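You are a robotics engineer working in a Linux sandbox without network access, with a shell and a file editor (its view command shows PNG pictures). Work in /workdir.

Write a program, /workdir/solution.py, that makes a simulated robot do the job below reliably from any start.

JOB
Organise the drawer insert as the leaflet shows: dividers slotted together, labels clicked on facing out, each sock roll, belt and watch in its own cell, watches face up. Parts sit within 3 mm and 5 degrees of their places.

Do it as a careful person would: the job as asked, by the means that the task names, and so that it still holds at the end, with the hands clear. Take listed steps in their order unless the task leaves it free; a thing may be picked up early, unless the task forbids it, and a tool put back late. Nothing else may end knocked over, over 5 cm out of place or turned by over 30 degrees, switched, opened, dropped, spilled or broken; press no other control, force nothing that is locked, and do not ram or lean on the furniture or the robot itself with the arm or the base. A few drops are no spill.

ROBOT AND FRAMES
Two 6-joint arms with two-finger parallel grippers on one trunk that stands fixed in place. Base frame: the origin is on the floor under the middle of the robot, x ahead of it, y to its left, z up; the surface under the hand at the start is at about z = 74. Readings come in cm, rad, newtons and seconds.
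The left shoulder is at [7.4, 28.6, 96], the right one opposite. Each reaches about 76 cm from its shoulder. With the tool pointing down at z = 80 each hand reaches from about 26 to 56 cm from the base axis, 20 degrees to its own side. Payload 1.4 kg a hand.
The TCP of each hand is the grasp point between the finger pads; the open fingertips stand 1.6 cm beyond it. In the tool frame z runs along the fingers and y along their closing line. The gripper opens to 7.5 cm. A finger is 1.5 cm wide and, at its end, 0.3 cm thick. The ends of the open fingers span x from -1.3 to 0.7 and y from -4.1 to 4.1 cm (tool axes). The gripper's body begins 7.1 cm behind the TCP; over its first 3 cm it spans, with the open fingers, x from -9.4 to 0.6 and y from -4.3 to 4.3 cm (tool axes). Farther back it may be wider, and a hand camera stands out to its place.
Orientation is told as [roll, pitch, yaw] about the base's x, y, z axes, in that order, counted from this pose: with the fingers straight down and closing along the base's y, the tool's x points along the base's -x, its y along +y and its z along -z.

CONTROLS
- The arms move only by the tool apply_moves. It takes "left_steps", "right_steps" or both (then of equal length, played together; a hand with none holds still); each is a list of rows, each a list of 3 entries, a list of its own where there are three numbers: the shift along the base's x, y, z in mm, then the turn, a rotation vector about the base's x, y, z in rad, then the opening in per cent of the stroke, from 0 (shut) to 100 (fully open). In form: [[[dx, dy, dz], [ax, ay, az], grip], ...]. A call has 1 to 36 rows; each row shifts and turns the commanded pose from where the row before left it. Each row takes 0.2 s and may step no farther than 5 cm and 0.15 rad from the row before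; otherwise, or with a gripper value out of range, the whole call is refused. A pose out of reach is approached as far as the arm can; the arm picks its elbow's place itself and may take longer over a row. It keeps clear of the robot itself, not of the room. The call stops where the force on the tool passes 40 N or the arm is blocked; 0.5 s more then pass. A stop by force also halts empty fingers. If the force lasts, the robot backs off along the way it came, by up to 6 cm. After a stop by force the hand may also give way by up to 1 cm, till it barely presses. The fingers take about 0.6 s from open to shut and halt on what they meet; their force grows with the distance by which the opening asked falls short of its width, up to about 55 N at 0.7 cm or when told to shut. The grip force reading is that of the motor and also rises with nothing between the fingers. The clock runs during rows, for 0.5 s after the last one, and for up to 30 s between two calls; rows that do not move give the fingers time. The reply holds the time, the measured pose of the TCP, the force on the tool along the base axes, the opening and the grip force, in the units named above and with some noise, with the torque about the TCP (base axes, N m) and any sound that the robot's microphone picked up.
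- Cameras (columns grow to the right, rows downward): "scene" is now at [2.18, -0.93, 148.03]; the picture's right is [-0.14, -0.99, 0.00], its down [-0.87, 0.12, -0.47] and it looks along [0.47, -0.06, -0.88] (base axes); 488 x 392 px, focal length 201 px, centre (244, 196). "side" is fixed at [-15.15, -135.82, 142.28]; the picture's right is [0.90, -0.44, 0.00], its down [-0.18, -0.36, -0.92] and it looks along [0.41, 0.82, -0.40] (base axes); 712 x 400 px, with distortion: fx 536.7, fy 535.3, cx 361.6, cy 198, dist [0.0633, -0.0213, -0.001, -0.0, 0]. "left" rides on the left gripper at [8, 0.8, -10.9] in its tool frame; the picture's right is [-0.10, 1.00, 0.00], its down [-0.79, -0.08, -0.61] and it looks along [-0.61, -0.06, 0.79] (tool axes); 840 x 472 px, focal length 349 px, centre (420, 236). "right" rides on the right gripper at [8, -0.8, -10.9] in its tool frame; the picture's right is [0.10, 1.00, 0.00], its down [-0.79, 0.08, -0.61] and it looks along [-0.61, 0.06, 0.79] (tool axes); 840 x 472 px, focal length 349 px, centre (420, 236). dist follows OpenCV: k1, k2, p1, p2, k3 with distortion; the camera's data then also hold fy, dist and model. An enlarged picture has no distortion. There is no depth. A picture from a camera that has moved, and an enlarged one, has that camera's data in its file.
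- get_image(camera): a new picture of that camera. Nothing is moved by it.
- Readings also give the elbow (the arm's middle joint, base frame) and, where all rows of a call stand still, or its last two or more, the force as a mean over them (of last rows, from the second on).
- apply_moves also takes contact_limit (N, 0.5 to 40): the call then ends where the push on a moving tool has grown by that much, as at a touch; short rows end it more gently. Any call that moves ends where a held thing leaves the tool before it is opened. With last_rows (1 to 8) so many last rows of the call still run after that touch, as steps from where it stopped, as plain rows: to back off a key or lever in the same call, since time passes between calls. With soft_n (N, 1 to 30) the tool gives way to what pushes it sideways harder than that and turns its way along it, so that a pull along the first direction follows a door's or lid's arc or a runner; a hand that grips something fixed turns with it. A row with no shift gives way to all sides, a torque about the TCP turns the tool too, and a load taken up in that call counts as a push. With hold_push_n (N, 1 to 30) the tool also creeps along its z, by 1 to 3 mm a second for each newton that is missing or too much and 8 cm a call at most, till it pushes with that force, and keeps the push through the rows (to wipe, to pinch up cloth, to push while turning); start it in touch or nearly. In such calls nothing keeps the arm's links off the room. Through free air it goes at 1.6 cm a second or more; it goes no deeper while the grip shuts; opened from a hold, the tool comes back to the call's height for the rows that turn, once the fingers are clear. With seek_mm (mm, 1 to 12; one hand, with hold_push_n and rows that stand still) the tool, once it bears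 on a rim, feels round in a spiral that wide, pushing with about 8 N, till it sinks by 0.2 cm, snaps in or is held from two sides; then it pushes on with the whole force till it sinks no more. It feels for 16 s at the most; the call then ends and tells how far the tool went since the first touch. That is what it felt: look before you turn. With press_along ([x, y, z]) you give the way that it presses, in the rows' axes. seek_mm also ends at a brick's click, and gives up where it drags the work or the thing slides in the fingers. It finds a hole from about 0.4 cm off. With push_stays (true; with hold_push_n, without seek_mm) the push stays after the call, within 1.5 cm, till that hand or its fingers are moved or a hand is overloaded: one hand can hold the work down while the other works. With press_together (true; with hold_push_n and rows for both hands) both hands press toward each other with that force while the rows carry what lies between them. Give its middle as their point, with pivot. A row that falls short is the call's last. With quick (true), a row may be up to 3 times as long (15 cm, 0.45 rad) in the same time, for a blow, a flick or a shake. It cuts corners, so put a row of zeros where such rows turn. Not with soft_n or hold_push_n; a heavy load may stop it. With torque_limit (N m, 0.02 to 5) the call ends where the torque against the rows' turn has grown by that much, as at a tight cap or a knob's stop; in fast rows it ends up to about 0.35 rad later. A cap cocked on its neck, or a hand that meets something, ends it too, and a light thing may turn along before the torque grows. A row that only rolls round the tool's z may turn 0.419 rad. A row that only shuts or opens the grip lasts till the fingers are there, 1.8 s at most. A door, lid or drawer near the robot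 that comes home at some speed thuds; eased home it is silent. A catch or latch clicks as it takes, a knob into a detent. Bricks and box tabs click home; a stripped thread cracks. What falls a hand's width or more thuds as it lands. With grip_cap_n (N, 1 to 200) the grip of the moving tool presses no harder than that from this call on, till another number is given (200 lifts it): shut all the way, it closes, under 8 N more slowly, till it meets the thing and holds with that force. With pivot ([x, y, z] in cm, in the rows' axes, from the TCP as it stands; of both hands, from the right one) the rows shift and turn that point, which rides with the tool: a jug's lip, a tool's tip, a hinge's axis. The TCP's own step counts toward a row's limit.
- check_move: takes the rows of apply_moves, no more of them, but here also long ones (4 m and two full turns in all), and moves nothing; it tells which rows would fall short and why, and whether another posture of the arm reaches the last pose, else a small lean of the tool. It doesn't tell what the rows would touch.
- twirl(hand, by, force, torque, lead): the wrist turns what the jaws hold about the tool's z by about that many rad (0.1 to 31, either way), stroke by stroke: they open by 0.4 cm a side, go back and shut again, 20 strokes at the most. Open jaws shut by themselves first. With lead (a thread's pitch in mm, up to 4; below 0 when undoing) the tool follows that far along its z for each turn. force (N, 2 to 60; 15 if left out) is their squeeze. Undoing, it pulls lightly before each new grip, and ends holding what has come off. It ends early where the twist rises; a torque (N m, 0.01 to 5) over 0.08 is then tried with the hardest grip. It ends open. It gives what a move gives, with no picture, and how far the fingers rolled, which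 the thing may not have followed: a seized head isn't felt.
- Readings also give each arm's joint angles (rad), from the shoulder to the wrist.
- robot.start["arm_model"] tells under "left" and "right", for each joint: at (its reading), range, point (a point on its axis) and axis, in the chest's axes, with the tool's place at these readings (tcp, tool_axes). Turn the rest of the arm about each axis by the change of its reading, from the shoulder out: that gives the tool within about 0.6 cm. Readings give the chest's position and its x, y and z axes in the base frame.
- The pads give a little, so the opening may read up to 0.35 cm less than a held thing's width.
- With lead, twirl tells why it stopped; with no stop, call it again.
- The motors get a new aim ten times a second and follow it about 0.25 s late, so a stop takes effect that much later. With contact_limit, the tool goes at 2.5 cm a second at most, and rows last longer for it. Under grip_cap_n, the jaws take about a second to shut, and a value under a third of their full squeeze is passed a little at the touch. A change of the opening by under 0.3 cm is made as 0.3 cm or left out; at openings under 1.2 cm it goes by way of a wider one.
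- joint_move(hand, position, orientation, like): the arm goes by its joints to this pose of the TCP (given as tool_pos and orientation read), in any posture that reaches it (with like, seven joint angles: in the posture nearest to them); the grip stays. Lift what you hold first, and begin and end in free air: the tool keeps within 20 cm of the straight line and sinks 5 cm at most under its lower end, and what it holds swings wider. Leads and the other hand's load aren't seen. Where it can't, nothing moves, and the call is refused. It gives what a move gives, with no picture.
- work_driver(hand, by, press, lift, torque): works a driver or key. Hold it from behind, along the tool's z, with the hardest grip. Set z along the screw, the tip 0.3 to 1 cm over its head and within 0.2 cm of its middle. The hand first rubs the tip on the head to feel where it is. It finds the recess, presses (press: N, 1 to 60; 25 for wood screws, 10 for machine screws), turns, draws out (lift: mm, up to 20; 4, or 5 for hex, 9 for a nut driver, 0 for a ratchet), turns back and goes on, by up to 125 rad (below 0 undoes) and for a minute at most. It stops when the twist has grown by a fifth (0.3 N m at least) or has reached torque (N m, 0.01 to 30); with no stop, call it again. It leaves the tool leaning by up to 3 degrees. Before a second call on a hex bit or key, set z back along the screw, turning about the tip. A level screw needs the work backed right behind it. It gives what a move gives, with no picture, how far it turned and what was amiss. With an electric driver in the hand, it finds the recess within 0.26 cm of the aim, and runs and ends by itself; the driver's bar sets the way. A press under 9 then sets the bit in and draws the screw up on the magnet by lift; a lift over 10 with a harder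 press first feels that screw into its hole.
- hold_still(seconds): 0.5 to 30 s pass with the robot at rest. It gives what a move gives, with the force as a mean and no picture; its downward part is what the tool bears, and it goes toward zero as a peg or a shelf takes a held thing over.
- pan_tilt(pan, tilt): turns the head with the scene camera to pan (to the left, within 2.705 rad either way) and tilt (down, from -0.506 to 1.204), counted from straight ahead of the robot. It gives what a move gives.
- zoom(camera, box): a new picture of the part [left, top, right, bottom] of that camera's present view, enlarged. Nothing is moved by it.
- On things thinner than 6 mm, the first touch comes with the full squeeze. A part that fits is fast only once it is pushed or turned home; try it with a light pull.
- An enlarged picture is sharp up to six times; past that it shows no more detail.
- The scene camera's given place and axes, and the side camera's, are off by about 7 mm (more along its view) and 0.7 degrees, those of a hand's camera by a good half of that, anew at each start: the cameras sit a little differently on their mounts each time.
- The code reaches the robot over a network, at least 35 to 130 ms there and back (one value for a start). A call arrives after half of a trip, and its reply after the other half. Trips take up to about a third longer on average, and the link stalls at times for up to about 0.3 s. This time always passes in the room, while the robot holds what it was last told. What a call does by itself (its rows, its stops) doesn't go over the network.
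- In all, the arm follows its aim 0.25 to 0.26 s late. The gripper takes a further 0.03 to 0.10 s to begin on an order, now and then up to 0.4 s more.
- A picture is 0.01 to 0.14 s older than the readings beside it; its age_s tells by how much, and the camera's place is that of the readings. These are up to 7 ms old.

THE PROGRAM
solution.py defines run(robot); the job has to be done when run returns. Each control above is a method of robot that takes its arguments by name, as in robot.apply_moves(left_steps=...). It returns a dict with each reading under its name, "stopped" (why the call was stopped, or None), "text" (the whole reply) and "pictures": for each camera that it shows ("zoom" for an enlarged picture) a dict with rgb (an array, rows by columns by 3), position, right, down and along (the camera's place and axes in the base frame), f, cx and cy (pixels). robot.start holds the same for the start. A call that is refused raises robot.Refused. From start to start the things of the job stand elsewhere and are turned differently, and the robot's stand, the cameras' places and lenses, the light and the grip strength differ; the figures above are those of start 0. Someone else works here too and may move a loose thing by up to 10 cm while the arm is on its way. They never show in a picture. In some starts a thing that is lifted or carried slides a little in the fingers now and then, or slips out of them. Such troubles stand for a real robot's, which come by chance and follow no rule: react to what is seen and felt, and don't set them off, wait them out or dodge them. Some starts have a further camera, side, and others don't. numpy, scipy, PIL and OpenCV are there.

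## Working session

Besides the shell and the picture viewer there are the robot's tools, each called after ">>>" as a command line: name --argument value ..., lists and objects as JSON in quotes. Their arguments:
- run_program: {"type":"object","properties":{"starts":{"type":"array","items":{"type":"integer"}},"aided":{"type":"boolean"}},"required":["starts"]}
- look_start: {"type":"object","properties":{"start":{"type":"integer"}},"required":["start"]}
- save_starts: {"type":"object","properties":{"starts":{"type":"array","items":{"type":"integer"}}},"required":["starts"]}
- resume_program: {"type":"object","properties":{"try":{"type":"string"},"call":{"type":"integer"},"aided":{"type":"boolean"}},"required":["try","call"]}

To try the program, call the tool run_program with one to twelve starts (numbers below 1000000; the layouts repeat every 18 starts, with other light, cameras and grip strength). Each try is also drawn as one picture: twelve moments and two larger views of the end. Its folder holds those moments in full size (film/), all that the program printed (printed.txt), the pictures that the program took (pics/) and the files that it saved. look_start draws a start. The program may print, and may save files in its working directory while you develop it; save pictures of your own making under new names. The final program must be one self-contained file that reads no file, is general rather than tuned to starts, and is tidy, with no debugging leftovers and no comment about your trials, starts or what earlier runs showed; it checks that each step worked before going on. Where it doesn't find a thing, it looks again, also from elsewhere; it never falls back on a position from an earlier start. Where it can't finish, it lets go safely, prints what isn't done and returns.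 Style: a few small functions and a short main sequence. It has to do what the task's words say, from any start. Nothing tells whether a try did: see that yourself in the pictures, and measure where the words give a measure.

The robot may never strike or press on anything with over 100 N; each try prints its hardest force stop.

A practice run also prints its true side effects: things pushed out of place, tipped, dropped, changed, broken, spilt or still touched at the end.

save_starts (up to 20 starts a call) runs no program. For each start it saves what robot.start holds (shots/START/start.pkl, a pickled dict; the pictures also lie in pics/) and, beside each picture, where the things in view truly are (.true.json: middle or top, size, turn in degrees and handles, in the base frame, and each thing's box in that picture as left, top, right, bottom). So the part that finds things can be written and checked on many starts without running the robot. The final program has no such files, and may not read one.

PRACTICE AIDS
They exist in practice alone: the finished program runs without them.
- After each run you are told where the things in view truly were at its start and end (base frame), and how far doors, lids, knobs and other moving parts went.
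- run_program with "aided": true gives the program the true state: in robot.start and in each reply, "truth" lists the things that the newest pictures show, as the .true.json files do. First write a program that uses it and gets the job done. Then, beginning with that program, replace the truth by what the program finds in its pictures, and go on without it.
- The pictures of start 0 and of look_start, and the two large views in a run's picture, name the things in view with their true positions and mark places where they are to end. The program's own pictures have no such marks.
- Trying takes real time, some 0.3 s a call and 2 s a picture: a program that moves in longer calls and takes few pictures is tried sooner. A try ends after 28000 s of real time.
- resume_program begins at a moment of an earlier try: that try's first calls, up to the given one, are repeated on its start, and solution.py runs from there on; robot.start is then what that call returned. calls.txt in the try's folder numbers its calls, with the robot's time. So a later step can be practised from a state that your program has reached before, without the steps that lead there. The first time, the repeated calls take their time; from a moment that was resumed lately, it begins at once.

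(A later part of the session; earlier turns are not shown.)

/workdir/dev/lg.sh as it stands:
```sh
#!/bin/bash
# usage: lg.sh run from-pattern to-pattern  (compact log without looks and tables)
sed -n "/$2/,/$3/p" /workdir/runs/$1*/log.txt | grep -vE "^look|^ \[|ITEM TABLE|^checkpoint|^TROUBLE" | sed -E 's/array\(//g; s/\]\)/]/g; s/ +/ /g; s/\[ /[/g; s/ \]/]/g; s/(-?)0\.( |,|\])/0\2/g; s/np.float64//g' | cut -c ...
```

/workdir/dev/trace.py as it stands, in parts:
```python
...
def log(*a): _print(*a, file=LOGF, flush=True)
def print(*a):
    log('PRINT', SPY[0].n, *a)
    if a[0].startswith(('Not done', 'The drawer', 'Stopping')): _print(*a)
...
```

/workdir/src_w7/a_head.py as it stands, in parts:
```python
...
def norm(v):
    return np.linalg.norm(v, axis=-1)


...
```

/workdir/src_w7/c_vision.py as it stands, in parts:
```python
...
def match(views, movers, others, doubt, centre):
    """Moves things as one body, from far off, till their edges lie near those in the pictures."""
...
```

>>> run_program --starts '[36,37,38,39,41,43,44,45,48,51,53,47]' --aided true

```text
start 36: the program ran to its end; ended at 1092 s after 565 calls; force stops 0; side effects: none; picture: runs/027_start36/film.png
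truly, at the start (base frame, cm): drawer insert middle [35.5, -4.0, 78.0], turned -90.0 degrees; long divider middle [37.5, 16.5, 76.8], turned 0.0 degrees; long divider middle [37.5, 20.3, 76.8], turned 0.0 degrees; short divider middle [37.5, 24.1, 76.8], turned 0.0 degrees; short divider middle [37.5, 27.9, 76.8], turned 0.0 degrees; short divider middle [37.5, 31.7, 76.8], turned 0.0 degrees; sock roll middle [41.9, -26.0, 77.2], turned -96.0 degrees; sock roll middle [24.5, -34.8, 77.2], turned -90.0 degrees; sock roll middle [41.9, -43.6, 77.2], turned -84.0 degrees; sock roll middle [33.2, -26.0, 77.2], turned -96.0 degrees; sock roll middle [50.6, -30.6, 77.2], turned 127.0 degrees; sock roll middle [33.8, -45.8, 77.2], turned -98.0 degrees; coiled belt middle [50.6, -43.6, 76.3], turned -90.0 degrees; coiled belt middle [24.5, -26.0, 76.3], turned 20.0 degrees; coiled belt middle [33.2, -34.8, 76.3], turned 130.0 degrees; padded watch middle [53.0, -53.6, 76.2], turned 159.0 degrees
truly, at the end (base frame, cm): drawer insert middle [35.5, -4.0, 78.0], turned -90.0 degrees; long divider middle [39.5, -4.0, 77.6], turned -90.0 degrees; long divider middle [31.5, -4.0, 77.6], turned -90.0 degrees; short divider middle [35.5, -11.5, 77.6], turned 0.0 degrees; short divider middle [35.5, -4.0, 77.6], turned 0.0 degrees; short divider middle [35.5, 3.5, 77.6], turned 0.0 degrees; sock roll middle [43.4, 7.4, 78.0], turned -90.0 degrees; sock roll middle [35.5, 7.4, 78.0], turned -91.0 degrees; sock roll middle [27.4, 7.2, 78.0], turned 90.0 degrees; sock roll middle [43.5, -0.1, 78.0], turned -90.0 degrees; sock roll middle [35.5, 0.0, 78.0], turned -91.0 degrees; sock roll middle [27.4, 0.0, 78.0], turned 90.0 degrees; coiled belt middle [43.5, -7.5, 77.1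], turned 123.0 degrees; coiled belt middle [35.4, -7.6, 77.1], turned 110.0 degrees; coiled belt middle [27.5, -7.7, 77.1], turned -140.0 degrees; padded watch middle [43.4, -15.3, 77.8], turned -90.0 degrees
Not done: pink label, green label, yellow label

start 37: the program ran to its end; ended at 2002 s after 994 calls; force stops 0; side effects: none; picture: runs/027_start37/film.png
truly, at the start (base frame, cm): drawer insert middle [45.9, -4.0, 78.0], turned -91.0 degrees; long divider middle [48.2, 16.4, 76.8], turned -1.0 degrees; long divider middle [48.2, 20.2, 76.8], turned -1.0 degrees; short divider middle [48.3, 24.0, 76.8], turned -1.0 degrees; short divider middle [48.4, 27.8, 76.8], turned -1.0 degrees; short divider middle [48.4, 31.6, 76.8], turned -1.0 degrees; sock roll middle [51.9, -26.1, 77.2], turned -97.0 degrees; sock roll middle [34.4, -34.7, 77.2], turned -91.0 degrees; sock roll middle [51.7, -43.7, 77.2], turned -85.0 degrees; sock roll middle [43.2, -26.0, 77.2], turned -97.0 degrees; sock roll middle [60.5, -35.1, 77.2], turned -91.0 degrees; sock roll middle [43.0, -43.6, 77.2], turned -85.0 degrees; coiled belt middle [60.6, -48.8, 76.2], turned 144.0 degrees; coiled belt middle [34.5, -25.9, 76.3], turned 19.0 degrees; coiled belt middle [43.1, -34.8, 76.3], turned 129.0 degrees; padded watch middle [62.1, -25.4, 77.0], turned 55.0 degrees
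truly, at the end (base frame, cm): drawer insert middle [45.9, -4.0, 78.0], turned -91.0 degrees; long divider middle [49.8, -4.1, 77.6], turned -91.0 degrees; long divider middle [41.8, -4.0, 77.6], turned -91.0 degrees; short divider middle [45.7, -11.6, 77.6], turned -1.0 degrees; short divider middle [45.8, -4.0, 77.6], turned -1.0 degrees; short divider middle [46.0, 3.5, 77.6], turned -1.0 degrees; sock roll middle [54.5, 7.3, 78.0], turned -89.0 degrees; sock roll middle [46.3, 7.2, 78.0], turned -91.0 degrees; sock roll middle [38.1, 7.3, 78.0], turned 89.0 degrees; sock roll middle [43.8, -26.0, 77.2], turned -96.0 degrees; sock roll middle [46.1, -0.4, 78.0], turned -90.0 degrees; sock roll middle [37.8, -0.1, 78.0], turned 89.0 degrees; coiled belt middle [54.2, -8.4, 77.1], turned -124.0 degrees; coiled belt middle [45.8, -7.5, 77.1], turned 79.0 degrees; coiled belt middle [37.7, -7.8, 77.1], turned -142.0 degrees; padded watch middle [53.7, -15.6, 77.8], turned 90.0 degrees
dev time limit

start 38: the program ran to its end; ended at 1201 s after 699 calls; force stops 0; side effects: none; picture: runs/027_start38/film.png
truly, at the start (base frame, cm): drawer insert middle [40.5, 1.0, 78.0], turned -90.0 degrees; long divider middle [42.5, 21.5, 76.8], turned 0.0 degrees; long divider middle [42.5, 25.3, 76.8], turned 0.0 degrees; short divider middle [42.5, 29.1, 76.8], turned 0.0 degrees; short divider middle [42.5, 32.9, 76.8], turned 0.0 degrees; short divider middle [42.5, 36.7, 76.8], turned 0.0 degrees; sock roll middle [46.9, -21.0, 77.2], turned -96.0 degrees; sock roll middle [26.2, -30.8, 77.2], turned 58.0 degrees; sock roll middle [46.9, -38.6, 77.2], turned -84.0 degrees; sock roll middle [38.2, -21.0, 77.2], turned -96.0 degrees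; sock roll middle [56.5, -28.2, 77.2], turned 8.0 degrees; sock roll middle [38.2, -38.6, 77.2], turned -84.0 degrees; coiled belt middle [55.6, -38.6, 76.3], turned -90.0 degrees; coiled belt middle [29.5, -21.0, 76.3], turned 20.0 degrees; coiled belt middle [39.8, -31.1, 76.3], turned 2.0 degrees; padded watch middle [55.6, -21.0, 77.0], turned -90.0 degrees
truly, at the end (base frame, cm): drawer insert middle [40.5, 1.0, 78.0], turned -90.0 degrees; long divider middle [44.5, 1.0, 77.6], turned -90.0 degrees; long divider middle [36.5, 1.0, 77.6], turned -90.0 degrees; short divider middle [40.5, -6.5, 77.6], turned 0.0 degrees; short divider middle [40.4, 1.0, 77.6], turned 0.0 degrees; short divider middle [40.4, 8.5, 77.6], turned 0.0 degrees; sock roll middle [48.6, 12.3, 78.0], turned -89.0 degrees; sock roll middle [40.5, 12.1, 78.0], turned -91.0 degrees; sock roll middle [32.4, 12.2, 78.0], turned 90.0 degrees; sock roll middle [48.4, 4.8, 78.0], turned -90.0 degrees; sock roll middle [40.4, 4.7, 78.0], turned 89.0 degrees; sock roll middle [32.6, 4.9, 78.0], turned 91.0 degrees; coiled belt middle [48.6, -2.6, 77.1], turned 45.0 degrees; coiled belt middle [40.5, -2.6, 77.1], turned 110.0 degrees; coiled belt middle [32.6, -2.6, 77.1], turned 91.0 degrees; padded watch middle [48.6, -10.1, 77.8], turned -92.0 degrees
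Not done: pink label, green label, yellow label

start 39: the program ran to its end; ended at 1371 s after 724 calls; force stops 0; side effects: none; picture: runs/027_start39/film.png
truly, at the start (base frame, cm): drawer insert middle [40.5, 6.0, 78.0], turned -90.0 degrees; long divider middle [42.5, 26.5, 76.8], turned 0.0 degrees; long divider middle [42.5, 30.3, 76.8], turned 0.0 degrees; short divider middle [42.5, 34.1, 76.8], turned 0.0 degrees; short divider middle [42.5, 37.9, 76.8], turned 0.0 degrees; short divider middle [42.5, 41.7, 76.8], turned 0.0 degrees; sock roll middle [46.9, -16.0, 77.2], turned -96.0 degrees; sock roll middle [29.5, -24.8, 77.2], turned -90.0 degrees; sock roll middle [46.9, -33.6, 77.2], turned -84.0 degrees; sock roll middle [38.2, -16.0, 77.2], turned -96.0 degrees; sock roll middle [57.2, -15.0, 77.2], turned 93.0 degrees; sock roll middle [35.3, -32.9, 77.2], turned -136.0 degrees; coiled belt middle [57.2, -30.1, 76.3], turned 128.0 degrees; coiled belt middle [29.5, -16.0, 76.3], turned 20.0 degrees; coiled belt middle [36.9, -24.4, 76.3], turned -96.0 degrees; padded watch middle [55.0, -43.7, 76.2], turned -172.0 degrees
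truly, at the end (base frame, cm): drawer insert middle [40.5, 6.0, 78.0], turned -90.0 degrees; long divider middle [44.5, 6.0, 77.6], turned -90.0 degrees; long divider middle [36.5, 6.0, 77.6], turned -90.0 degrees; short divider middle [40.5, -1.5, 77.6], turned 0.0 degrees; short divider middle [40.5, 6.0, 77.6], turned 0.0 degrees; short divider middle [40.5, 13.5, 77.6], turned 0.0 degrees; sock roll middle [48.7, 17.2, 78.0], turned -90.0 degrees; sock roll middle [40.2, 17.3, 78.0], turned -90.0 degrees; sock roll middle [32.5, 17.1, 78.0], turned 90.0 degrees; sock roll middle [48.3, 9.7, 78.0], turned -90.0 degrees; sock roll middle [40.8, 9.7, 78.0], turned 91.0 degrees; sock roll middle [32.6, 9.8, 78.0], turned -90.0 degrees; coiled belt middle [48.5, 2.4, 77.1], turned 128.0 degrees; coiled belt middle [40.6, 2.3, 77.1], turned 110.0 degrees; coiled belt middle [32.4, 2.0, 77.1], turned -5.0 degrees; padded watch middle [48.4, -5.3, 77.8], turned -91.0 degrees
Not done: pink label, green label, yellow label

start 41: the program ran to its end; ended at 1358 s after 748 calls; force stops 0; side effects: none; picture: runs/027_start41/film.png
truly, at the start (base frame, cm): drawer insert middle [45.5, 11.0, 78.0], turned -90.0 degrees; long divider middle [47.5, 31.5, 76.8], turned 0.0 degrees; long divider middle [47.5, 35.3, 76.8], turned 0.0 degrees; short divider middle [47.5, 39.1, 76.8], turned 0.0 degrees; short divider middle [47.5, 42.9, 76.8], turned 0.0 degrees; short divider middle [47.5, 46.7, 76.8], turned 0.0 degrees; sock roll middle [51.9, -11.0, 77.2], turned -96.0 degrees; sock roll middle [31.5, -20.2, 77.2], turned -99.0 degrees; sock roll middle [51.9, -28.6, 77.2], turned -84.0 degrees; sock roll middle [43.2, -11.0, 77.2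], turned -96.0 degrees; sock roll middle [52.9, -37.8, 76.4], turned 26.0 degrees; sock roll middle [43.2, -28.6, 77.2], turned -84.0 degrees; coiled belt middle [59.4, -22.9, 76.3], turned 72.0 degrees; coiled belt middle [33.0, -11.8, 76.3], turned 79.0 degrees; coiled belt middle [43.2, -19.8, 76.3], turned 130.0 degrees; padded watch middle [63.1, -9.2, 77.0], turned 120.0 degrees
truly, at the end (base frame, cm): drawer insert middle [45.5, 11.0, 78.0], turned -90.0 degrees; long divider middle [49.5, 11.0, 77.6], turned -90.0 degrees; long divider middle [41.5, 11.0, 77.6], turned -90.0 degrees; short divider middle [45.5, 3.5, 77.6], turned 0.0 degrees; short divider middle [45.5, 11.0, 77.6], turned 0.0 degrees; short divider middle [45.5, 18.5, 77.6], turned 0.0 degrees; sock roll middle [53.5, 22.4, 78.0], turned -91.0 degrees; sock roll middle [45.3, 22.2, 78.0], turned -90.0 degrees; sock roll middle [37.4, 22.4, 78.0], turned -89.0 degrees; sock roll middle [53.5, 14.8, 78.0], turned -91.0 degrees; sock roll middle [45.3, 14.8, 78.0], turned 88.0 degrees; sock roll middle [37.6, 14.7, 78.0], turned 90.0 degrees; coiled belt middle [53.3, 7.2, 77.1], turned 177.0 degrees; coiled belt middle [45.6, 7.1, 77.1], turned -42.0 degrees; coiled belt middle [37.7, 7.3, 77.1], turned 70.0 degrees; padded watch middle [53.5, -0.1, 77.8], turned 91.0 degrees
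Not done: pink label, green label, yellow label

start 43: the program ran to its end; ended at 1172 s after 685 calls; force stops 0; side effects: none; picture: runs/027_start43/film.png
truly, at the start (base frame, cm): drawer insert middle [45.5, -4.0, 78.0], turned -90.0 degrees; long divider middle [47.5, 16.5, 76.8], turned 0.0 degrees; long divider middle [47.5, 20.3, 76.8], turned 0.0 degrees; short divider middle [47.5, 24.1, 76.8], turned 0.0 degrees; short divider middle [47.5, 27.9, 76.8], turned 0.0 degrees; short divider middle [47.5, 31.7, 76.8], turned 0.0 degrees; sock roll middle [51.9, -26.0, 77.2], turned -96.0 degrees; sock roll middle [31.8, -39.0, 77.2], turned -148.0 degrees; sock roll middle [51.9, -43.6, 77.2], turned -84.0 degrees; sock roll middle [43.2, -26.0, 77.2], turned -96.0 degrees; sock roll middle [60.6, -34.8, 77.2], turned -90.0 degrees; sock roll middle [42.3, -45.5, 77.2], turned 7.0 degrees; coiled belt middle [62.1, -46.1, 76.3], turned -130.0 degrees; coiled belt middle [32.0, -29.2, 76.3], turned 178.0 degrees; coiled belt middle [43.2, -34.8, 76.3], turned 130.0 degrees; padded watch middle [60.6, -26.0, 77.0], turned -90.0 degrees
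truly, at the end (base frame, cm): drawer insert middle [45.5, -4.0, 78.0], turned -90.0 degrees; long divider middle [49.5, -3.9, 77.6], turned -90.0 degrees; long divider middle [41.5, -3.9, 77.6], turned -90.0 degrees; short divider middle [45.5, -11.5, 77.6], turned 0.0 degrees; short divider middle [45.5, -3.9, 77.6], turned 0.0 degrees; short divider middle [45.5, 3.6, 77.6], turned 0.0 degrees; sock roll middle [53.5, 7.3, 78.0], turned -89.0 degrees; sock roll middle [45.8, 8.2, 78.0], turned -92.0 degrees; sock roll middle [37.5, 7.3, 78.0], turned 90.0 degrees; sock roll middle [53.4, -0.2, 78.0], turned -90.0 degrees; sock roll middle [45.7, -0.3, 78.0], turned -90.0 degrees; sock roll middle [37.7, 0.1, 78.0], turned 91.0 degrees; coiled belt middle [53.3, -7.8, 77.1], turned -71.0 degrees; coiled belt middle [45.3, -7.7, 77.1], turned -92.0 degrees; coiled belt middle [37.3, -7.7, 77.1], turned -140.0 degrees; padded watch middle [53.8, -15.2, 77.8], turned -91.0 degrees
Not done: pink label, green label, yellow label, black belt

start 44: the program ran to its end; ended at 1520 s after 801 calls; force stops 0; side effects: none; picture: runs/027_start44/film.png
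truly, at the start (base frame, cm): drawer insert middle [35.5, 6.0, 78.0], turned -90.0 degrees; long divider middle [37.5, 26.5, 76.8], turned 0.0 degrees; long divider middle [37.5, 30.3, 76.8], turned 0.0 degrees; short divider middle [37.5, 34.1, 76.8], turned 0.0 degrees; short divider middle [37.5, 37.9, 76.8], turned 0.0 degrees; short divider middle [37.5, 41.7, 76.8], turned 0.0 degrees; sock roll middle [41.9, -16.0, 77.2], turned -96.0 degrees; sock roll middle [24.6, -26.9, 77.2], turned 15.0 degrees; sock roll middle [41.9, -33.6, 77.2], turned -84.0 degrees; sock roll middle [33.2, -16.0, 77.2], turned -96.0 degrees; sock roll middle [51.5, -29.4, 77.2], turned 112.0 degrees; sock roll middle [28.9, -37.3, 77.2], turned -101.0 degrees; coiled belt middle [47.1, -43.5, 75.5], turned 95.0 degrees; coiled belt middle [24.5, -16.0, 76.3], turned 20.0 degrees; coiled belt middle [33.2, -24.8, 76.3], turned 130.0 degrees; padded watch middle [50.9, -13.7, 77.0], turned -173.0 degrees
truly, at the end (base frame, cm): drawer insert middle [35.5, 6.0, 78.0], turned -90.0 degrees; long divider middle [39.5, 6.0, 77.6], turned -90.0 degrees; long divider middle [31.5, 6.0, 77.6], turned -90.0 degrees; short divider middle [35.5, -1.5, 77.6], turned 0.0 degrees; short divider middle [35.5, 6.0, 77.6], turned 0.0 degrees; short divider middle [35.5, 13.5, 77.6], turned 0.0 degrees; sock roll middle [43.4, 17.2, 78.0], turned 90.0 degrees; sock roll middle [35.4, 17.2, 78.0], turned 90.0 degrees; sock roll middle [27.5, 17.2, 78.0], turned 90.0 degrees; sock roll middle [43.5, 9.7, 78.0], turned -91.0 degrees; sock roll middle [35.4, 10.0, 78.0], turned -90.0 degrees; sock roll middle [27.5, 9.9, 78.0], turned 90.0 degrees; coiled belt middle [43.5, 2.3, 77.1], turned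 80.0 degrees; coiled belt middle [35.5, 2.1, 77.1], turned -85.0 degrees; coiled belt middle [27.5, 2.3, 77.1], turned -140.0 degrees; padded watch middle [43.4, -5.4, 77.8], turned -91.0 degrees
Not done: pink label, green label, yellow label

start 45: the program ran to its end; ended at 1292 s after 727 calls; force stops 0; side effects: none; picture: runs/027_start45/film.png
truly, at the start (base frame, cm): drawer insert middle [40.5, 6.0, 78.0], turned -90.0 degrees; long divider middle [42.5, 26.5, 76.8], turned 0.0 degrees; long divider middle [42.5, 30.3, 76.8], turned 0.0 degrees; short divider middle [42.5, 34.1, 76.8], turned 0.0 degrees; short divider middle [42.5, 37.9, 76.8], turned 0.0 degrees; short divider middle [42.5, 41.7, 76.8], turned 0.0 degrees; sock roll middle [46.9, -16.0, 77.2], turned -96.0 degrees; sock roll middle [29.5, -24.8, 77.2], turned -90.0 degrees; sock roll middle [46.9, -33.6, 77.2], turned -84.0 degrees; sock roll middle [38.2, -16.0, 77.2], turned -96.0 degrees; sock roll middle [48.2, -41.6, 76.4], turned 169.0 degrees; sock roll middle [39.5, -39.4, 76.9], turned -109.0 degrees; coiled belt middle [58.8, -43.0, 75.5], turned 5.0 degrees; coiled belt middle [31.0, -16.0, 76.3], turned -85.0 degrees; coiled belt middle [38.2, -24.8, 76.3], turned 130.0 degrees; padded watch middle [56.3, -32.4, 77.0], turned 89.0 degrees
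truly, at the end (base frame, cm): drawer insert middle [40.6, 6.0, 78.0], turned -90.0 degrees; long divider middle [44.5, 6.0, 77.6], turned -90.0 degrees; long divider middle [36.6, 6.0, 77.6], turned -90.0 degrees; short divider middle [40.5, -1.5, 77.6], turned 0.0 degrees; short divider middle [40.5, 6.0, 77.6], turned 0.0 degrees; short divider middle [40.5, 13.5, 77.6], turned 0.0 degrees; sock roll middle [48.5, 17.2, 78.0], turned 90.0 degrees; sock roll middle [40.4, 17.1, 78.0], turned -90.0 degrees; sock roll middle [32.7, 17.2, 78.0], turned 89.0 degrees; sock roll middle [48.5, 9.7, 78.0], turned -91.0 degrees; sock roll middle [40.6, 9.6, 78.0], turned -91.0 degrees; sock roll middle [32.5, 9.6, 78.0], turned 91.0 degrees; coiled belt middle [48.6, 2.5, 77.1], turned 50.0 degrees; coiled belt middle [40.5, 2.0, 77.1], turned -117.0 degrees; coiled belt middle [32.3, 2.2, 77.1], turned -155.0 degrees; padded watch middle [48.9, -5.2, 77.8], turned 90.0 degrees
Not done: pink label, green label, yellow label

start 48: the program ran to its end; ended at 1704 s after 1018 calls; force stops 0; side effects: none; picture: runs/027_start48/film.png
truly, at the start (base frame, cm): drawer insert middle [50.4, -3.5, 78.0], turned -92.0 degrees; long divider middle [53.0, 17.0, 76.8], turned -2.0 degrees; long divider middle [53.1, 20.8, 76.8], turned -2.0 degrees; short divider middle [53.2, 24.6, 76.8], turned -2.0 degrees; short divider middle [53.4, 28.4, 76.8], turned -2.0 degrees; short divider middle [53.5, 32.2, 76.8], turned -2.0 degrees; sock roll middle [56.2, -25.6, 77.2], turned -98.0 degrees; sock roll middle [38.6, -33.9, 77.2], turned -92.0 degrees; sock roll middle [55.7, -43.2, 77.2], turned -86.0 degrees; sock roll middle [47.5, -25.4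, 77.2], turned -98.0 degrees; sock roll middle [64.7, -34.7, 77.2], turned -92.0 degrees; sock roll middle [47.0, -43.0, 77.2], turned -86.0 degrees; coiled belt middle [61.1, -52.8, 75.5], turned 11.0 degrees; coiled belt middle [35.9, -25.7, 76.3], turned 85.0 degrees; coiled belt middle [47.3, -34.2, 76.3], turned 128.0 degrees; padded watch middle [64.9, -25.9, 77.0], turned -92.0 degrees
truly, at the end (base frame, cm): drawer insert middle [50.5, -3.5, 78.0], turned -92.0 degrees; long divider middle [54.6, -3.6, 77.6], turned -92.0 degrees; long divider middle [46.6, -3.4, 77.6], turned -92.0 degrees; short divider middle [50.3, -11.0, 77.6], turned -2.0 degrees; short divider middle [50.5, -3.5, 77.6], turned -2.0 degrees; short divider middle [50.8, 4.0, 77.6], turned -2.0 degrees; sock roll middle [59.1, 7.5, 78.0], turned -93.0 degrees; sock roll middle [51.4, 7.7, 78.0], turned -91.0 degrees; sock roll middle [42.8, 8.0, 78.0], turned 88.0 degrees; sock roll middle [59.7, 0.2, 78.0], turned -93.0 degrees; sock roll middle [50.8, 0.3, 78.0], turned -92.0 degrees; sock roll middle [42.6, 0.5, 78.0], turned 88.0 degrees; coiled belt middle [58.5, -7.5, 77.1], turned 56.0 degrees; coiled belt middle [50.4, -7.5, 78.5], turned 89.0 degrees; coiled belt middle [42.5, -7.0, 77.1], turned 78.0 degrees; padded watch middle [58.7, -14.8, 77.8], turned -92.0 degrees
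Not done: pink label, green label, yellow label, grey sock, pink sock

start 51: the program ran to its end; ended at 1380 s after 847 calls; force stops 0; side effects: none; picture: runs/027_start51/film.png
truly, at the start (base frame, cm): drawer insert middle [50.5, 6.0, 78.0], turned -90.0 degrees; long divider middle [52.5, 26.5, 76.8], turned 0.0 degrees; long divider middle [52.5, 30.3, 76.8], turned 0.0 degrees; short divider middle [52.5, 34.1, 76.8], turned 0.0 degrees; short divider middle [52.5, 37.9, 76.8], turned 0.0 degrees; short divider middle [52.5, 41.7, 76.8], turned 0.0 degrees; sock roll middle [56.9, -16.0, 77.2], turned -96.0 degrees; sock roll middle [39.5, -24.8, 77.2], turned -90.0 degrees; sock roll middle [56.9, -33.6, 77.2], turned -84.0 degrees; sock roll middle [48.2, -16.0, 77.2], turned -96.0 degrees; sock roll middle [64.9, -27.8, 77.2], turned 92.0 degrees; sock roll middle [48.2, -33.6, 77.2], turned -84.0 degrees; coiled belt middle [66.1, -36.9, 76.3], turned -39.0 degrees; coiled belt middle [39.7, -17.6, 76.3], turned -1.0 degrees; coiled belt middle [48.2, -24.8, 76.3], turned 130.0 degrees; padded watch middle [68.4, -10.2, 77.0], turned 119.0 degrees
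truly, at the end (base frame, cm): drawer insert middle [50.2, 6.8, 78.0], turned -90.0 degrees; long divider middle [54.1, 6.8, 77.6], turned -90.0 degrees; long divider middle [46.2, 6.8, 77.6], turned -90.0 degrees; short divider middle [50.2, -0.7, 77.6], turned 0.0 degrees; short divider middle [50.2, 6.8, 77.6], turned 0.0 degrees; short divider middle [52.5, 41.6, 76.8], turned 0.0 degrees; sock roll middle [57.0, -16.0, 77.2], turned -96.0 degrees; sock roll middle [39.6, -24.8, 77.2], turned -90.0 degrees; sock roll middle [57.0, -33.6, 77.2], turned -84.0 degrees; sock roll middle [48.3, -16.0, 77.2], turned -96.0 degrees; sock roll middle [65.0, -27.8, 77.2], turned 92.0 degrees; sock roll middle [48.3, -33.6, 77.2], turned -84.0 degrees; coiled belt middle [66.2, -36.9, 76.3], turned -39.0 degrees; coiled belt middle [39.8, -17.6, 76.3], turned -1.0 degrees; coiled belt middle [48.3, -24.8, 76.3], turned 130.0 degrees; padded watch middle [68.5, -10.2, 77.0], turned 119.0 degrees
Stopping: without all dividers there are no cells to fill
Not done: left short divider, pink label, green label, yellow label, white sock, grey sock, black sock, pink sock, teal sock, red sock, black belt, brown belt, cream belt, gold watch, blue watch, red watch

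start 53: the program ran to its end; ended at 1386 s after 769 calls; force stops 0; side effects: none; picture: runs/027_start53/film.png
truly, at the start (base frame, cm): drawer insert middle [45.5, -4.0, 78.0], turned -90.0 degrees; long divider middle [47.5, 16.5, 76.8], turned 0.0 degrees; long divider middle [47.5, 20.3, 76.8], turned 0.0 degrees; short divider middle [47.5, 24.1, 76.8], turned 0.0 degrees; short divider middle [47.5, 27.9, 76.8], turned 0.0 degrees; short divider middle [47.5, 31.7, 76.8], turned 0.0 degrees; sock roll middle [51.1, -24.6, 77.2], turned 173.0 degrees; sock roll middle [32.4, -37.2, 77.2], turned 23.0 degrees; sock roll middle [51.9, -43.6, 77.2], turned -84.0 degrees; sock roll middle [43.2, -26.0, 77.2], turned -96.0 degrees; sock roll middle [62.2, -30.0, 77.2], turned -38.0 degrees; sock roll middle [43.2, -43.6, 77.2], turned -84.0 degrees; coiled belt middle [61.8, -53.8, 75.5], turned -55.0 degrees; coiled belt middle [34.5, -26.0, 76.3], turned 20.0 degrees; coiled belt middle [43.2, -34.8, 76.3], turned 130.0 degrees; padded watch middle [62.8, -22.1, 77.0], turned 2.0 degrees
truly, at the end (base frame, cm): drawer insert middle [45.5, -4.0, 78.0], turned -90.0 degrees; long divider middle [49.5, -4.0, 77.6], turned -90.0 degrees; long divider middle [41.5, -4.0, 77.6], turned -90.0 degrees; short divider middle [45.5, -11.5, 77.6], turned 0.0 degrees; short divider middle [45.5, -4.0, 77.6], turned 0.0 degrees; short divider middle [45.5, 3.5, 77.6], turned 0.0 degrees; sock roll middle [53.5, 7.2, 78.0], turned 91.0 degrees; sock roll middle [45.7, 7.3, 78.0], turned 90.0 degrees; sock roll middle [37.5, 7.1, 78.0], turned 90.0 degrees; sock roll middle [53.8, -0.2, 78.0], turned -89.0 degrees; sock roll middle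 [45.5, -0.3, 78.0], turned -92.0 degrees; sock roll middle [37.5, -0.3, 78.0], turned 89.0 degrees; coiled belt middle [53.0, -7.3, 77.1], turned -117.0 degrees; coiled belt middle [45.4, -7.9, 77.1], turned 5.0 degrees; coiled belt middle [37.4, -7.8, 77.1], turned -140.0 degrees; padded watch middle [53.5, -15.0, 77.8], turned 93.0 degrees
Not done: pink label, green label, yellow label

start 47: the program ran to its end; ended at 2001 s after 1115 calls; force stops 0; side effects: org watch red is still touched; picture: runs/027_start47/film.png
truly, at the start (base frame, cm): drawer insert middle [45.5, 6.0, 78.0], turned -90.0 degrees; long divider middle [47.5, 26.5, 76.8], turned 0.0 degrees; long divider middle [47.5, 30.3, 76.8], turned 0.0 degrees; short divider middle [47.5, 34.1, 76.8], turned 0.0 degrees; short divider middle [47.5, 37.9, 76.8], turned 0.0 degrees; short divider middle [47.5, 41.7, 76.8], turned 0.0 degrees; sock roll middle [51.9, -16.0, 77.2], turned -96.0 degrees; sock roll middle [34.5, -24.8, 77.2], turned -90.0 degrees; sock roll middle [51.9, -33.6, 77.2], turned -84.0 degrees; sock roll middle [43.2, -16.0, 77.2], turned -96.0 degrees; sock roll middle [59.5, -31.2, 77.2], turned -106.0 degrees; sock roll middle [43.2, -33.6, 77.2], turned -84.0 degrees; coiled belt middle [61.9, -42.4, 75.5], turned 108.0 degrees; coiled belt middle [34.5, -16.0, 76.3], turned 20.0 degrees; coiled belt middle [43.2, -24.8, 76.3], turned 130.0 degrees; padded watch middle [59.8, -18.8, 77.0], turned 15.0 degrees
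truly, at the end (base frame, cm): drawer insert middle [45.5, 6.0, 78.0], turned -90.0 degrees; long divider middle [49.5, 6.0, 77.6], turned -90.0 degrees; long divider middle [41.5, 6.1, 77.6], turned -90.0 degrees; short divider middle [45.5, -1.5, 77.6], turned 0.0 degrees; short divider middle [45.5, 6.0, 77.6], turned 0.0 degrees; short divider middle [45.5, 13.5, 77.6], turned 0.0 degrees; sock roll middle [53.4, 17.3, 78.0], turned -90.0 degrees; sock roll middle [45.3, 17.2, 78.0], turned -91.0 degrees; sock roll middle [37.6, 17.4, 78.0], turned 89.0 degrees; sock roll middle [53.4, 9.8, 78.0], turned -90.0 degrees; sock roll middle [45.6, 9.7, 78.0], turned -91.0 degrees; sock roll middle [37.5, 9.7, 78.0], turned 90.0 degrees; coiled belt middle [53.4, 2.4, 77.1], turned 122.0 degrees; coiled belt middle [45.5, 2.4, 77.1], turned 20.0 degrees; coiled belt middle [38.1, 2.6, 77.1], turned 69.0 degrees; padded watch middle [53.5, -5.2, 77.8], turned 90.0 degrees
dev time limit
```

```bash
cd /workdir && python - <<'E'
import pickle,re
C=pickle.load(open('runs/027_start36/calls.pkl','rb'))
ns=[int(l.split()[1]) for l in open('runs/027_start36/log.txt') if 'PRE' in l]
T=C[ns[-1]+3][3].get('truth'); print([c[1] for c in C[ns[-1]-1:ns[-1]+5]]); print(type(T), len(T)); 
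for t in (T if isinstance(T,list) else T['things'])[:1]+(T if isinstance(T,list) else T['things'])[-2:]: print(t)
E
```

```text
['get_image', 'apply_moves', 'get_image', 'apply_moves', 'get_image', 'apply_moves']
<class 'list'> 16
{'name': 'drawer insert', 'centre': [35.5, -4.0, 78.0], 'size': [32.0, 26.0, 6.4], 'yaw': -90.0, 'tilt': 0, 'foot_top_z': [74.8, 81.2]}
{'name': 'coiled belt', 'centre': [27.5, -7.7, 77.1], 'size': [5.7, 5.7, 3.0], 'yaw': -140.0, 'tilt': 0, 'foot_top_z': [75.6, 78.6]}
{'name': 'padded watch', 'centre': [43.4, -15.3, 77.8], 'size': [5.2, 4.4, 4.4], 'yaw': -90.0, 'tilt': 0, 'foot_top_z': [75.6, 80.0]}
```

```bash
cd /workdir && cat > dev/a1.py <<'E'
import pickle,re,sys,glob,numpy as np
np.set_printoptions(precision=2,suppress=True,linewidth=170)
NAMES=['white sock','grey sock','black sock','pink sock','teal sock','red sock','black belt','brown belt','cream belt','gold watch','blue watch','red watch']
CELL={n:np.array([(8,0,-8)[i%3],(11.25,3.75,-3.75,-11.25)[i//3]]) for i,n in enumerate(NAMES)}
def nums(s): return np.array([float(x) for x in re.findall(r'-?\d+\.\d*',s)])
ROWS=[]
for run in sorted(glob.glob(f'/workdir/runs/{sys.argv[1]}*')):
    C=pickle.load(open(run+'/calls.pkl','rb')); L=open(run+'/log.txt').read().split('\n')
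    def tr(n,name,near):
        T=C[n-1][3].get('truth') or []
        I=[t for t in T if t['name']=='drawer insert']; S=[t for t in T if name.split()[1] in t['name']]
        if not I or not S: return None
        D=np.array([t['centre'][:2] for t in T if 'short div' in t['name']]); a=np.radians(I[0]['yaw']+90)
        if int(run.split('start')[1])%18 in (1,6,12): a=np.radians({1:-.9,6:I[0]['yaw']+90,12:-1.7}[int(run.split('start')[1])%18])
        R=np.array([[np.cos(a),-np.sin(a)],[np.sin(a),np.cos(a)]])
        P=np.array([np.r_[(np.array(t['centre'][:2])-I[0]['centre'][:2])@R,t['foot_top_z'][0]-75.6,t['tilt']] for t in S]); k=np.linalg.norm(P[:,:2]-near,axis=1).argmin()
        return P[k]-np.r_[near,0,0] if np.linalg.norm(P[k,:2]-near)<3 else None
    for i,l in enumerate(L):
        if l.startswith('MOVE'): mv=l
        if l.startswith('  PRE'):
            n=int(l.split()[1]); name=' '.join(l.split()[2:4]); c=CELL[name]; bel=nums(l)[3:5]-c
            if abs(bel).max()>2 or n+4>len(C): continue
            a,b,d=[tr(n+k,name,c) for k in (0,2,4)]
            it=[x for x in L[i:i+6] if x.startswith('   item')]
            est=nums(it[0].split('at')[-1])[:2]-c if it else np.zeros(2)*np.nan
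            m=re.match(r'MOVE \w+ \w+ \d+ (\w)\w+ ([\d.]+) .* to (.*) \[yaw (\S+) lean (\S+)\]',mv)
            if a is not None and b is not None and d is not None: ROWS.append((run[-2:],n,name,m[1],m[2],int(m[4]),int(m[5]),nums(m[3])[2]-.8,nums(L[i-1])[0],bel,a,b,d,est,nums(it[0])[:2] if it else 0))
if __name__=='__main__':
    f=lambda v:' '.join('%5.2f'%x for x in v)
    for r in ROWS:
        if np.linalg.norm(r[12][:2])>float(sys.argv[2]): print(*r[:7],'%.1f %.1f'%r[7:9],'|bel',f(r[9]),'|pre',f(r[10][:3]),int(r[10][3]),'|open',f(r[11][:2]),'|up',f(r[12][:2]),'|est',f(r[13]),r[14])
    A=lambda k:np.array([r[k][:2] for r in ROWS]); q=lambda v:np.nanpercentile(np.linalg.norm(v,axis=1),[50,75,90,100]).round(2)
    print(len(ROWS),'bel',q(A(9)),'pre-bel',q(A(10)-A(9)),'open-pre',q(A(11)-A(10)),'up-open',q(A(12)-A(11)),'up',q(A(12)),'est-up',q(A(13)-A(12)))
E
python dev/a1.py 027 0.45 | sed -E 's/ +/ /g; s/0\./\./g'
```

```text
Traceback (most recent call last):
  File "/workdir/dev/a1.py", line 27, in <module>
    if a is not None and b is not None and d is not None: ROWS.append((run[-2:],n,name,m[1],m[2],int(m[4]),int(m[5]),nums(m[3])[2]-.8,nums(L[i-1])[0],bel,a,b,d,est,nums(it[0])[:2] if it else 0))
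                                                                                                                                      ~~~~~~~~~~~~^^^
IndexError: index 0 is out of bounds for axis 0 with size 0
```

```bash
cd /workdir && sed -i "s/nums(L\[i-1\])\[0\]/np.r_[nums(L[i-1]),9][0]/" dev/a1.py && python dev/a1.py 027 0.45 | sed -E 's/ +/ /g; s/0\./\./g'
```

```text
37 644 black belt r 5.7 45 35 1.1 9.0 |bel -.03 .04 |pre -.14 -.03 9.30 1 |open .37 -.52 |up .37 -.52 |est -11.36 -17.25 [.63 1.5 ]
43 347 grey sock r 4.9 90 28 .1 .6 |bel .05 .09 |pre .00 -.05 -.20 28 |open .30 .95 |up .30 .95 |est .14 -.02 [.36 5.5 ]
45 490 red sock r 4.9 90 20 .1 .3 |bel -.06 .04 |pre -.20 .45 .00 2 |open -.20 .45 |up -.20 .45 |est -.16 .57 [.57 .9 ]
47 884 cream belt r 5.7 45 20 .6 .0 |bel .38 .36 |pre .50 .45 .70 1 |open .60 .35 |up .60 .35 |est .48 .35 [.69 1.9 ]
48 446 grey sock r 5.6 0 46 .6 .3 |bel .03 -.02 |pre .36 .07 .70 1 |open .57 -.03 |up .57 -.03 |est .27 -.08 [.95 5.6 ]
48 531 pink sock r 5.6 0 46 .1 .2 |bel .06 .09 |pre .09 .19 -.20 20 |open 1.09 .22 |up 1.09 .22 |est .40 .07 [.52 2.5 ]
48 948 gold watch r 5.25 0 35 1.1 .3 |bel -.07 .06 |pre .53 .20 .80 1 |open .53 .20 |up .53 .20 |est .14 .14 [.4 2.8]
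53 572 black belt r 5.7 -45 41 1.1 .0 |bel -.07 -.04 |pre -.60 .55 1.30 1 |open -.50 .55 |up -.50 .45 |est -.18 .12 [.37 2.9 ]
136 bel [.08 .1 .13 .52] pre-bel [.13 .17 .23 .79] open-pre [.1 .1 .17 1.04] up-open [. . . .14] up [.18 .25 .3 1.11] est-up [ .15 .24 .35 2.43]
```

```bash
cd /workdir && cat > dev/a2.py <<'E'
__name__='x'; exec(open('/workdir/dev/a1.py').read())
import collections
G=collections.defaultdict(list)
for r in ROWS:
    a=np.radians(r[5]); R=np.array([[np.cos(a),-np.sin(a)],[np.sin(a),np.cos(a)]])
    if r[10][3]<10 and r[10][2]<2: G[r[2].split()[1],r[4],r[3]].append(np.r_[r[9]@R,(r[10][:2]-r[9])@R,(r[11]-r[10])[:2]@R,(r[13]-r[12][:2])@R,r[10][2]-r[7]])
print('bel, pre-bel, open-pre, est-up (forward, left), z')
for k,v in sorted(G.items()):
    v=np.array(v); print(*k,len(v),'mean',np.nanmean(v,0),'sd',np.nanstd(v,0))
E
python dev/a2.py 027 | sed -E 's/ +/ /g; s/0\./\./g'; grep -h "PRINT" runs/027*/log.txt | grep -v "Not done" | sed -E 's/PRINT [0-9]+ //; s/^\w+ (\w+ )?(\w+):/\2:/' | cut -c1-100 | sort | uniq -c | sort -rn; grep -c PRINT runs/027*/log.txt | sed 's/runs.027_start//; s/.log.txt//' | xargs; grep -c stall runs/027*/log.txt | sed 's/runs.027_start//; s/.log.txt//' | xargs
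```

```text
bel, pre-bel, open-pre, est-up (forward, left), z
belt 5.7 l 4 mean [-.01 -.06 .03 .06 . .05 -.07 -.03 -.1 ] sd [.04 .06 .13 .05 . .09 .07 .07 .05]
belt 5.7 r 27 mean [-.01 .01 .02 .06 .01 -.02 -.07 -.05 -.1 ] sd [.12 .05 .2 .06 .04 .05 .15 .12 .1 ]
sock 4.9 l 29 mean [ .01 -.03 .03 -.05 . -.01 -. -. -.08] sd [.05 .08 .08 .07 .05 .07 .12 .07 .11]
sock 4.9 r 37 mean [ . .03 .06 .03 .04 -.03 .1 .07 -.12] sd [.05 .06 .1 .06 .08 .07 .17 .06 .07]
sock 5.6 l 6 mean [-. -.01 .08 -.01 -.02 -. -.28 -. -.11] sd [.11 .04 .13 .06 .11 .08 .12 .04 .08]
sock 5.6 r 14 mean [ . .01 .15 .07 .03 -.02 -.26 -.03 -.09] sd [.07 .09 .09 .07 .07 .07 .1 .05 .14]
watch 4.45 r 9 mean [-.02 .04 .07 -.01 -. .03 -.03 -.01 -.13] sd [.06 .13 .1 .06 . .05 .04 .03 .04]
watch 5.25 r 5 mean [-.04 -.02 .24 .06 .02 . -.14 -.04 -.3 ] sd [.03 .05 .22 .09 .1 .06 .15 .04 .06]
     11 sock: it is not where it was put
      9 sock: it is not where it was
      7 divider: it does not go down its slots; trying again
      6 watch: it is not where it was
      6 divider: it was not found
      6 belt: it has caught on something; trying again
      3 watch: the fingers do not get down beside it
      3 sock: the fingers do not get down beside it
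      3 sock: the fingers did not catch it
      3 divider: it is not where it was
      3 belt: the fingers do not get down beside it
      2 divider: it does not go down its slots
      2 belt: it has caught on something
      1 watch: the right arm stopped: the grip is empty
      1 watch: the right arm stopped: stopped in row 8 (right hand): the held thing left the tool; the comma
      1 watch: the right arm stopped: stopped in row 7 (right hand): the held thing left the tool; the comma
      1 watch: the right arm stopped: stopped in row 12 (right hand): the held thing left the tool; the comm
      1 sock: the right arm stopped: stopped in row 6 (right hand): the held thing left the tool; the comman
      1 divider: the left arm stopped: stopped in row 9 (left hand): the held thing left the tool; the comma
      1 divider: the left arm stopped: stopped in row 7 (left hand): the held thing left the tool; the comma
      1 belt: it is not where it was put
      1 belt: it is not where it was
      1 Stopping: without all dividers there are no cells to fill
36:1 37:22 38:1 39:7 41:2 43:2 44:5 45:2 47:10 48:10 51:19 53:3
36:1 37:2 38:0 39:0 41:0 43:1 44:0 45:10 47:0 48:17 51:124 53:0
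```

```bash
cd /workdir && dev/lg.sh 027_start51 "MOVE right short" "Stopping" 150 | grep -vE "stall [1246]" | head -60
```

```text
MOVE right short divider 125 left 0.4 from [2. 28.1 2.] [yaw -0 lean 30] to [0 -7.5 2.8] [yaw -0 lean 30] slot_divider t 250.9
 measure right short divider (0.84, [-0.01, -0.03, 0.11], [0 , 0 , -0.1])
 picked 136 width 0.3 of 0.4 force 57.3 [-0.06 0.1 0.08]
 insert 0.94 [0.03 -0.01 -0.01]
 measure right short divider (0.36, [0 , 0.04, -0.23], [-0.2, -0.5, 0.4]) (0.68, [0.01, 0.01, -0.47], [-0.1, 0.1, 0.3])
 stall 3 [0.02 -0.02 3.38 0.02 -0.13 3.58]
 stall 3 [0.04 -0.05 3.31 0.04 -0.2 3.54]
 stall 5 [0.08 -0.05 3.4 0.07 -0.24 3.67]
 stall 3 [0.1 -0.09 3.27 0.1 -0.25 3.5]
 stall 5 [0.1 -0.02 3.18 0.09 -0.3 3.45]
 stall 7 [0.13 -0.18 3.37 0.13 -0.33 3.66]
 jam
PRINT 205 right short divider: it does not go down its slots; trying again
 insert 0.92 [-0.11 0.16 -0.8]
 measure right short divider (0.69, [-0.03, 0.03, -0.06], [0.2, -3.6, 0]) (0.59, [-0.03, 0.03, -0.06], [0.2, -3.7, -0.1])
 slotted [-0.06 -0.01 0.87 -0.06 0.01 0.75]
 measure right short divider (0.44, [-0.12, -0.1 , 0.09], [0 , 0.1, 0.1]) (0.36, [-0.12, -0.11, 0.09], [0 , 0.1, 0])
MOVE middle short divider 233 left 0.4 from [2. 31.9 2.] [yaw -0 lean 17] to [-0.11 0.16 2.8] [yaw -1 lean 17] slot_divider t 399.5
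 measure middle short divider (0.79, [0.01, -0.08, 0.12], [0.1, 0.1, 0.1]) (0.69, [0.02, -0.08, 0.12], [0.1, 0.1, 0.1])
 picked 241 width 0.3 of 0.4 force 56.9 [0.07 -0.01 0.04]
 insert 0.78 [0.04 -0.01 0.03]
 measure middle short divider (0.62, [-0.14, 0 , -0.06], [0.1, -0.1, -0.6]) (0.52, [-0.14, -0.01, -0.06], [0.1, -0.1, -0.6])
 slotted [-0.05 0 0.8 -0.05 -0.1 0.85]
 measure middle short divider (0.43, [-0.08, 0.01, 0.06], [0 , -0.1, -0.2]) (0.33, [-0.11, 0.01, 0.06], [0 , -0.1, -0.2])
MOVE left short divider 269 left 0.4 from [2. 35.7 2.] [yaw -0 lean 17] to [-0.01 7.66 2.8] [yaw -1 lean 17] slot_divider t 450.4
 measure left short divider (0.75, [0.03, -0.09, 0.12], [0.1, 0.1, 0.2]) (0.65, [0.04, -0.09, 0.13], [0.1, 0.1, 0.2])
 picked 278 width 0.3 of 0.4 force 57.2 [-0.09 0.02 -0.13]
 insert 0.74 [0.02 0.01 0.03]
 measure left short divider (0.55, [-0.16, -0.04, -0.02], [0.1, 0.1, 0.2]) (0.46, [-0.32, -0.04, -0.02], [0.1, 0 , 0])
 stall 3 [0.25 0.01 3.4 0.25 0.03 3.7]
 stall 5 [0.32 0.11 3.59 0.32 0.07 3.88]
 stall 7 [0.25 -0.01 3.35 0.25 -0.01 3.65]
 jam
 stall 3 [-0.26 0.16 4.42 -0.26 0.22 4.21]
 stall 3 [-0.56 0.18 4.63 -0.56 0.38 4.25]
 stall 5 [-0.53 0.58 4.59 -0.53 0.48 4.25]
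 stall 7 [-0.52 0.29 4.67 -0.52 0.31 4.27]
PRINT 354 left short divider: it does not go down its slots; trying again
 insert 0.73 [-0.53 0.17 1.53]
 measure left short divider (0.54, [-0.05, 0 , 0.01], [0.3, 3.9, 0.1]) (0.44, [-0.17, 0.01, 0.02], [0.3, 3.9, 0.1])
 stall 3 [0.24 -0.02 3.43 0.24 0.01 3.68]
 stall 5 [0.27 0.03 3.36 0.27 0.03 3.64]
 stall 7 [0.25 -0.07 3.23 0.25 -0.06 3.55]
 jam
PRINT 401 left short divider: it does not go down its slots; trying again
 insert 0.76 [-0.01 0.02 0.08]
 measure left short divider (0.27, [0.05, -0.05, 0.17], [0.1, 2.5, -0.7]) (0.45, [-0.31, 0.05, 0.04], [0.2, 4.6, 0.1])
 stall 3 [0.02 0.02 4.23 0.02 -0.09 4.35]
 stall 5 [0 0.42 4.41 0 0.38 4.47]
 stall 3 [0.07 0.09 3.4 0.07 0.07 3.52]
 stall 5 [0.1 0.14 3.41 0.1 0.05 3.51]
 stall 7 [0.1 0.02 3.28 0.1 -0.01 3.45]
 jam
PRINT 456 left short divider: it does not go down its slots; trying again
 insert 0.73 [0.07 -0.01 -0.01]
 measure left short divider (0.32, [0.06, -0.04, 0.12], [0.1, 2.6, -0.8]) (0.45, [-0.16, 0 , 0.01], [0.2, 4.9, -0.3])
 stall 3 [0.12 0.08 3.38 0.12 0.04 3.59]
 stall 5 [0.16 0.15 3.27 0.16 0.05 3.51]
 stall 7 [0.24 -0.02 3.5 0.24 -0.03 3.68]
 jam
```

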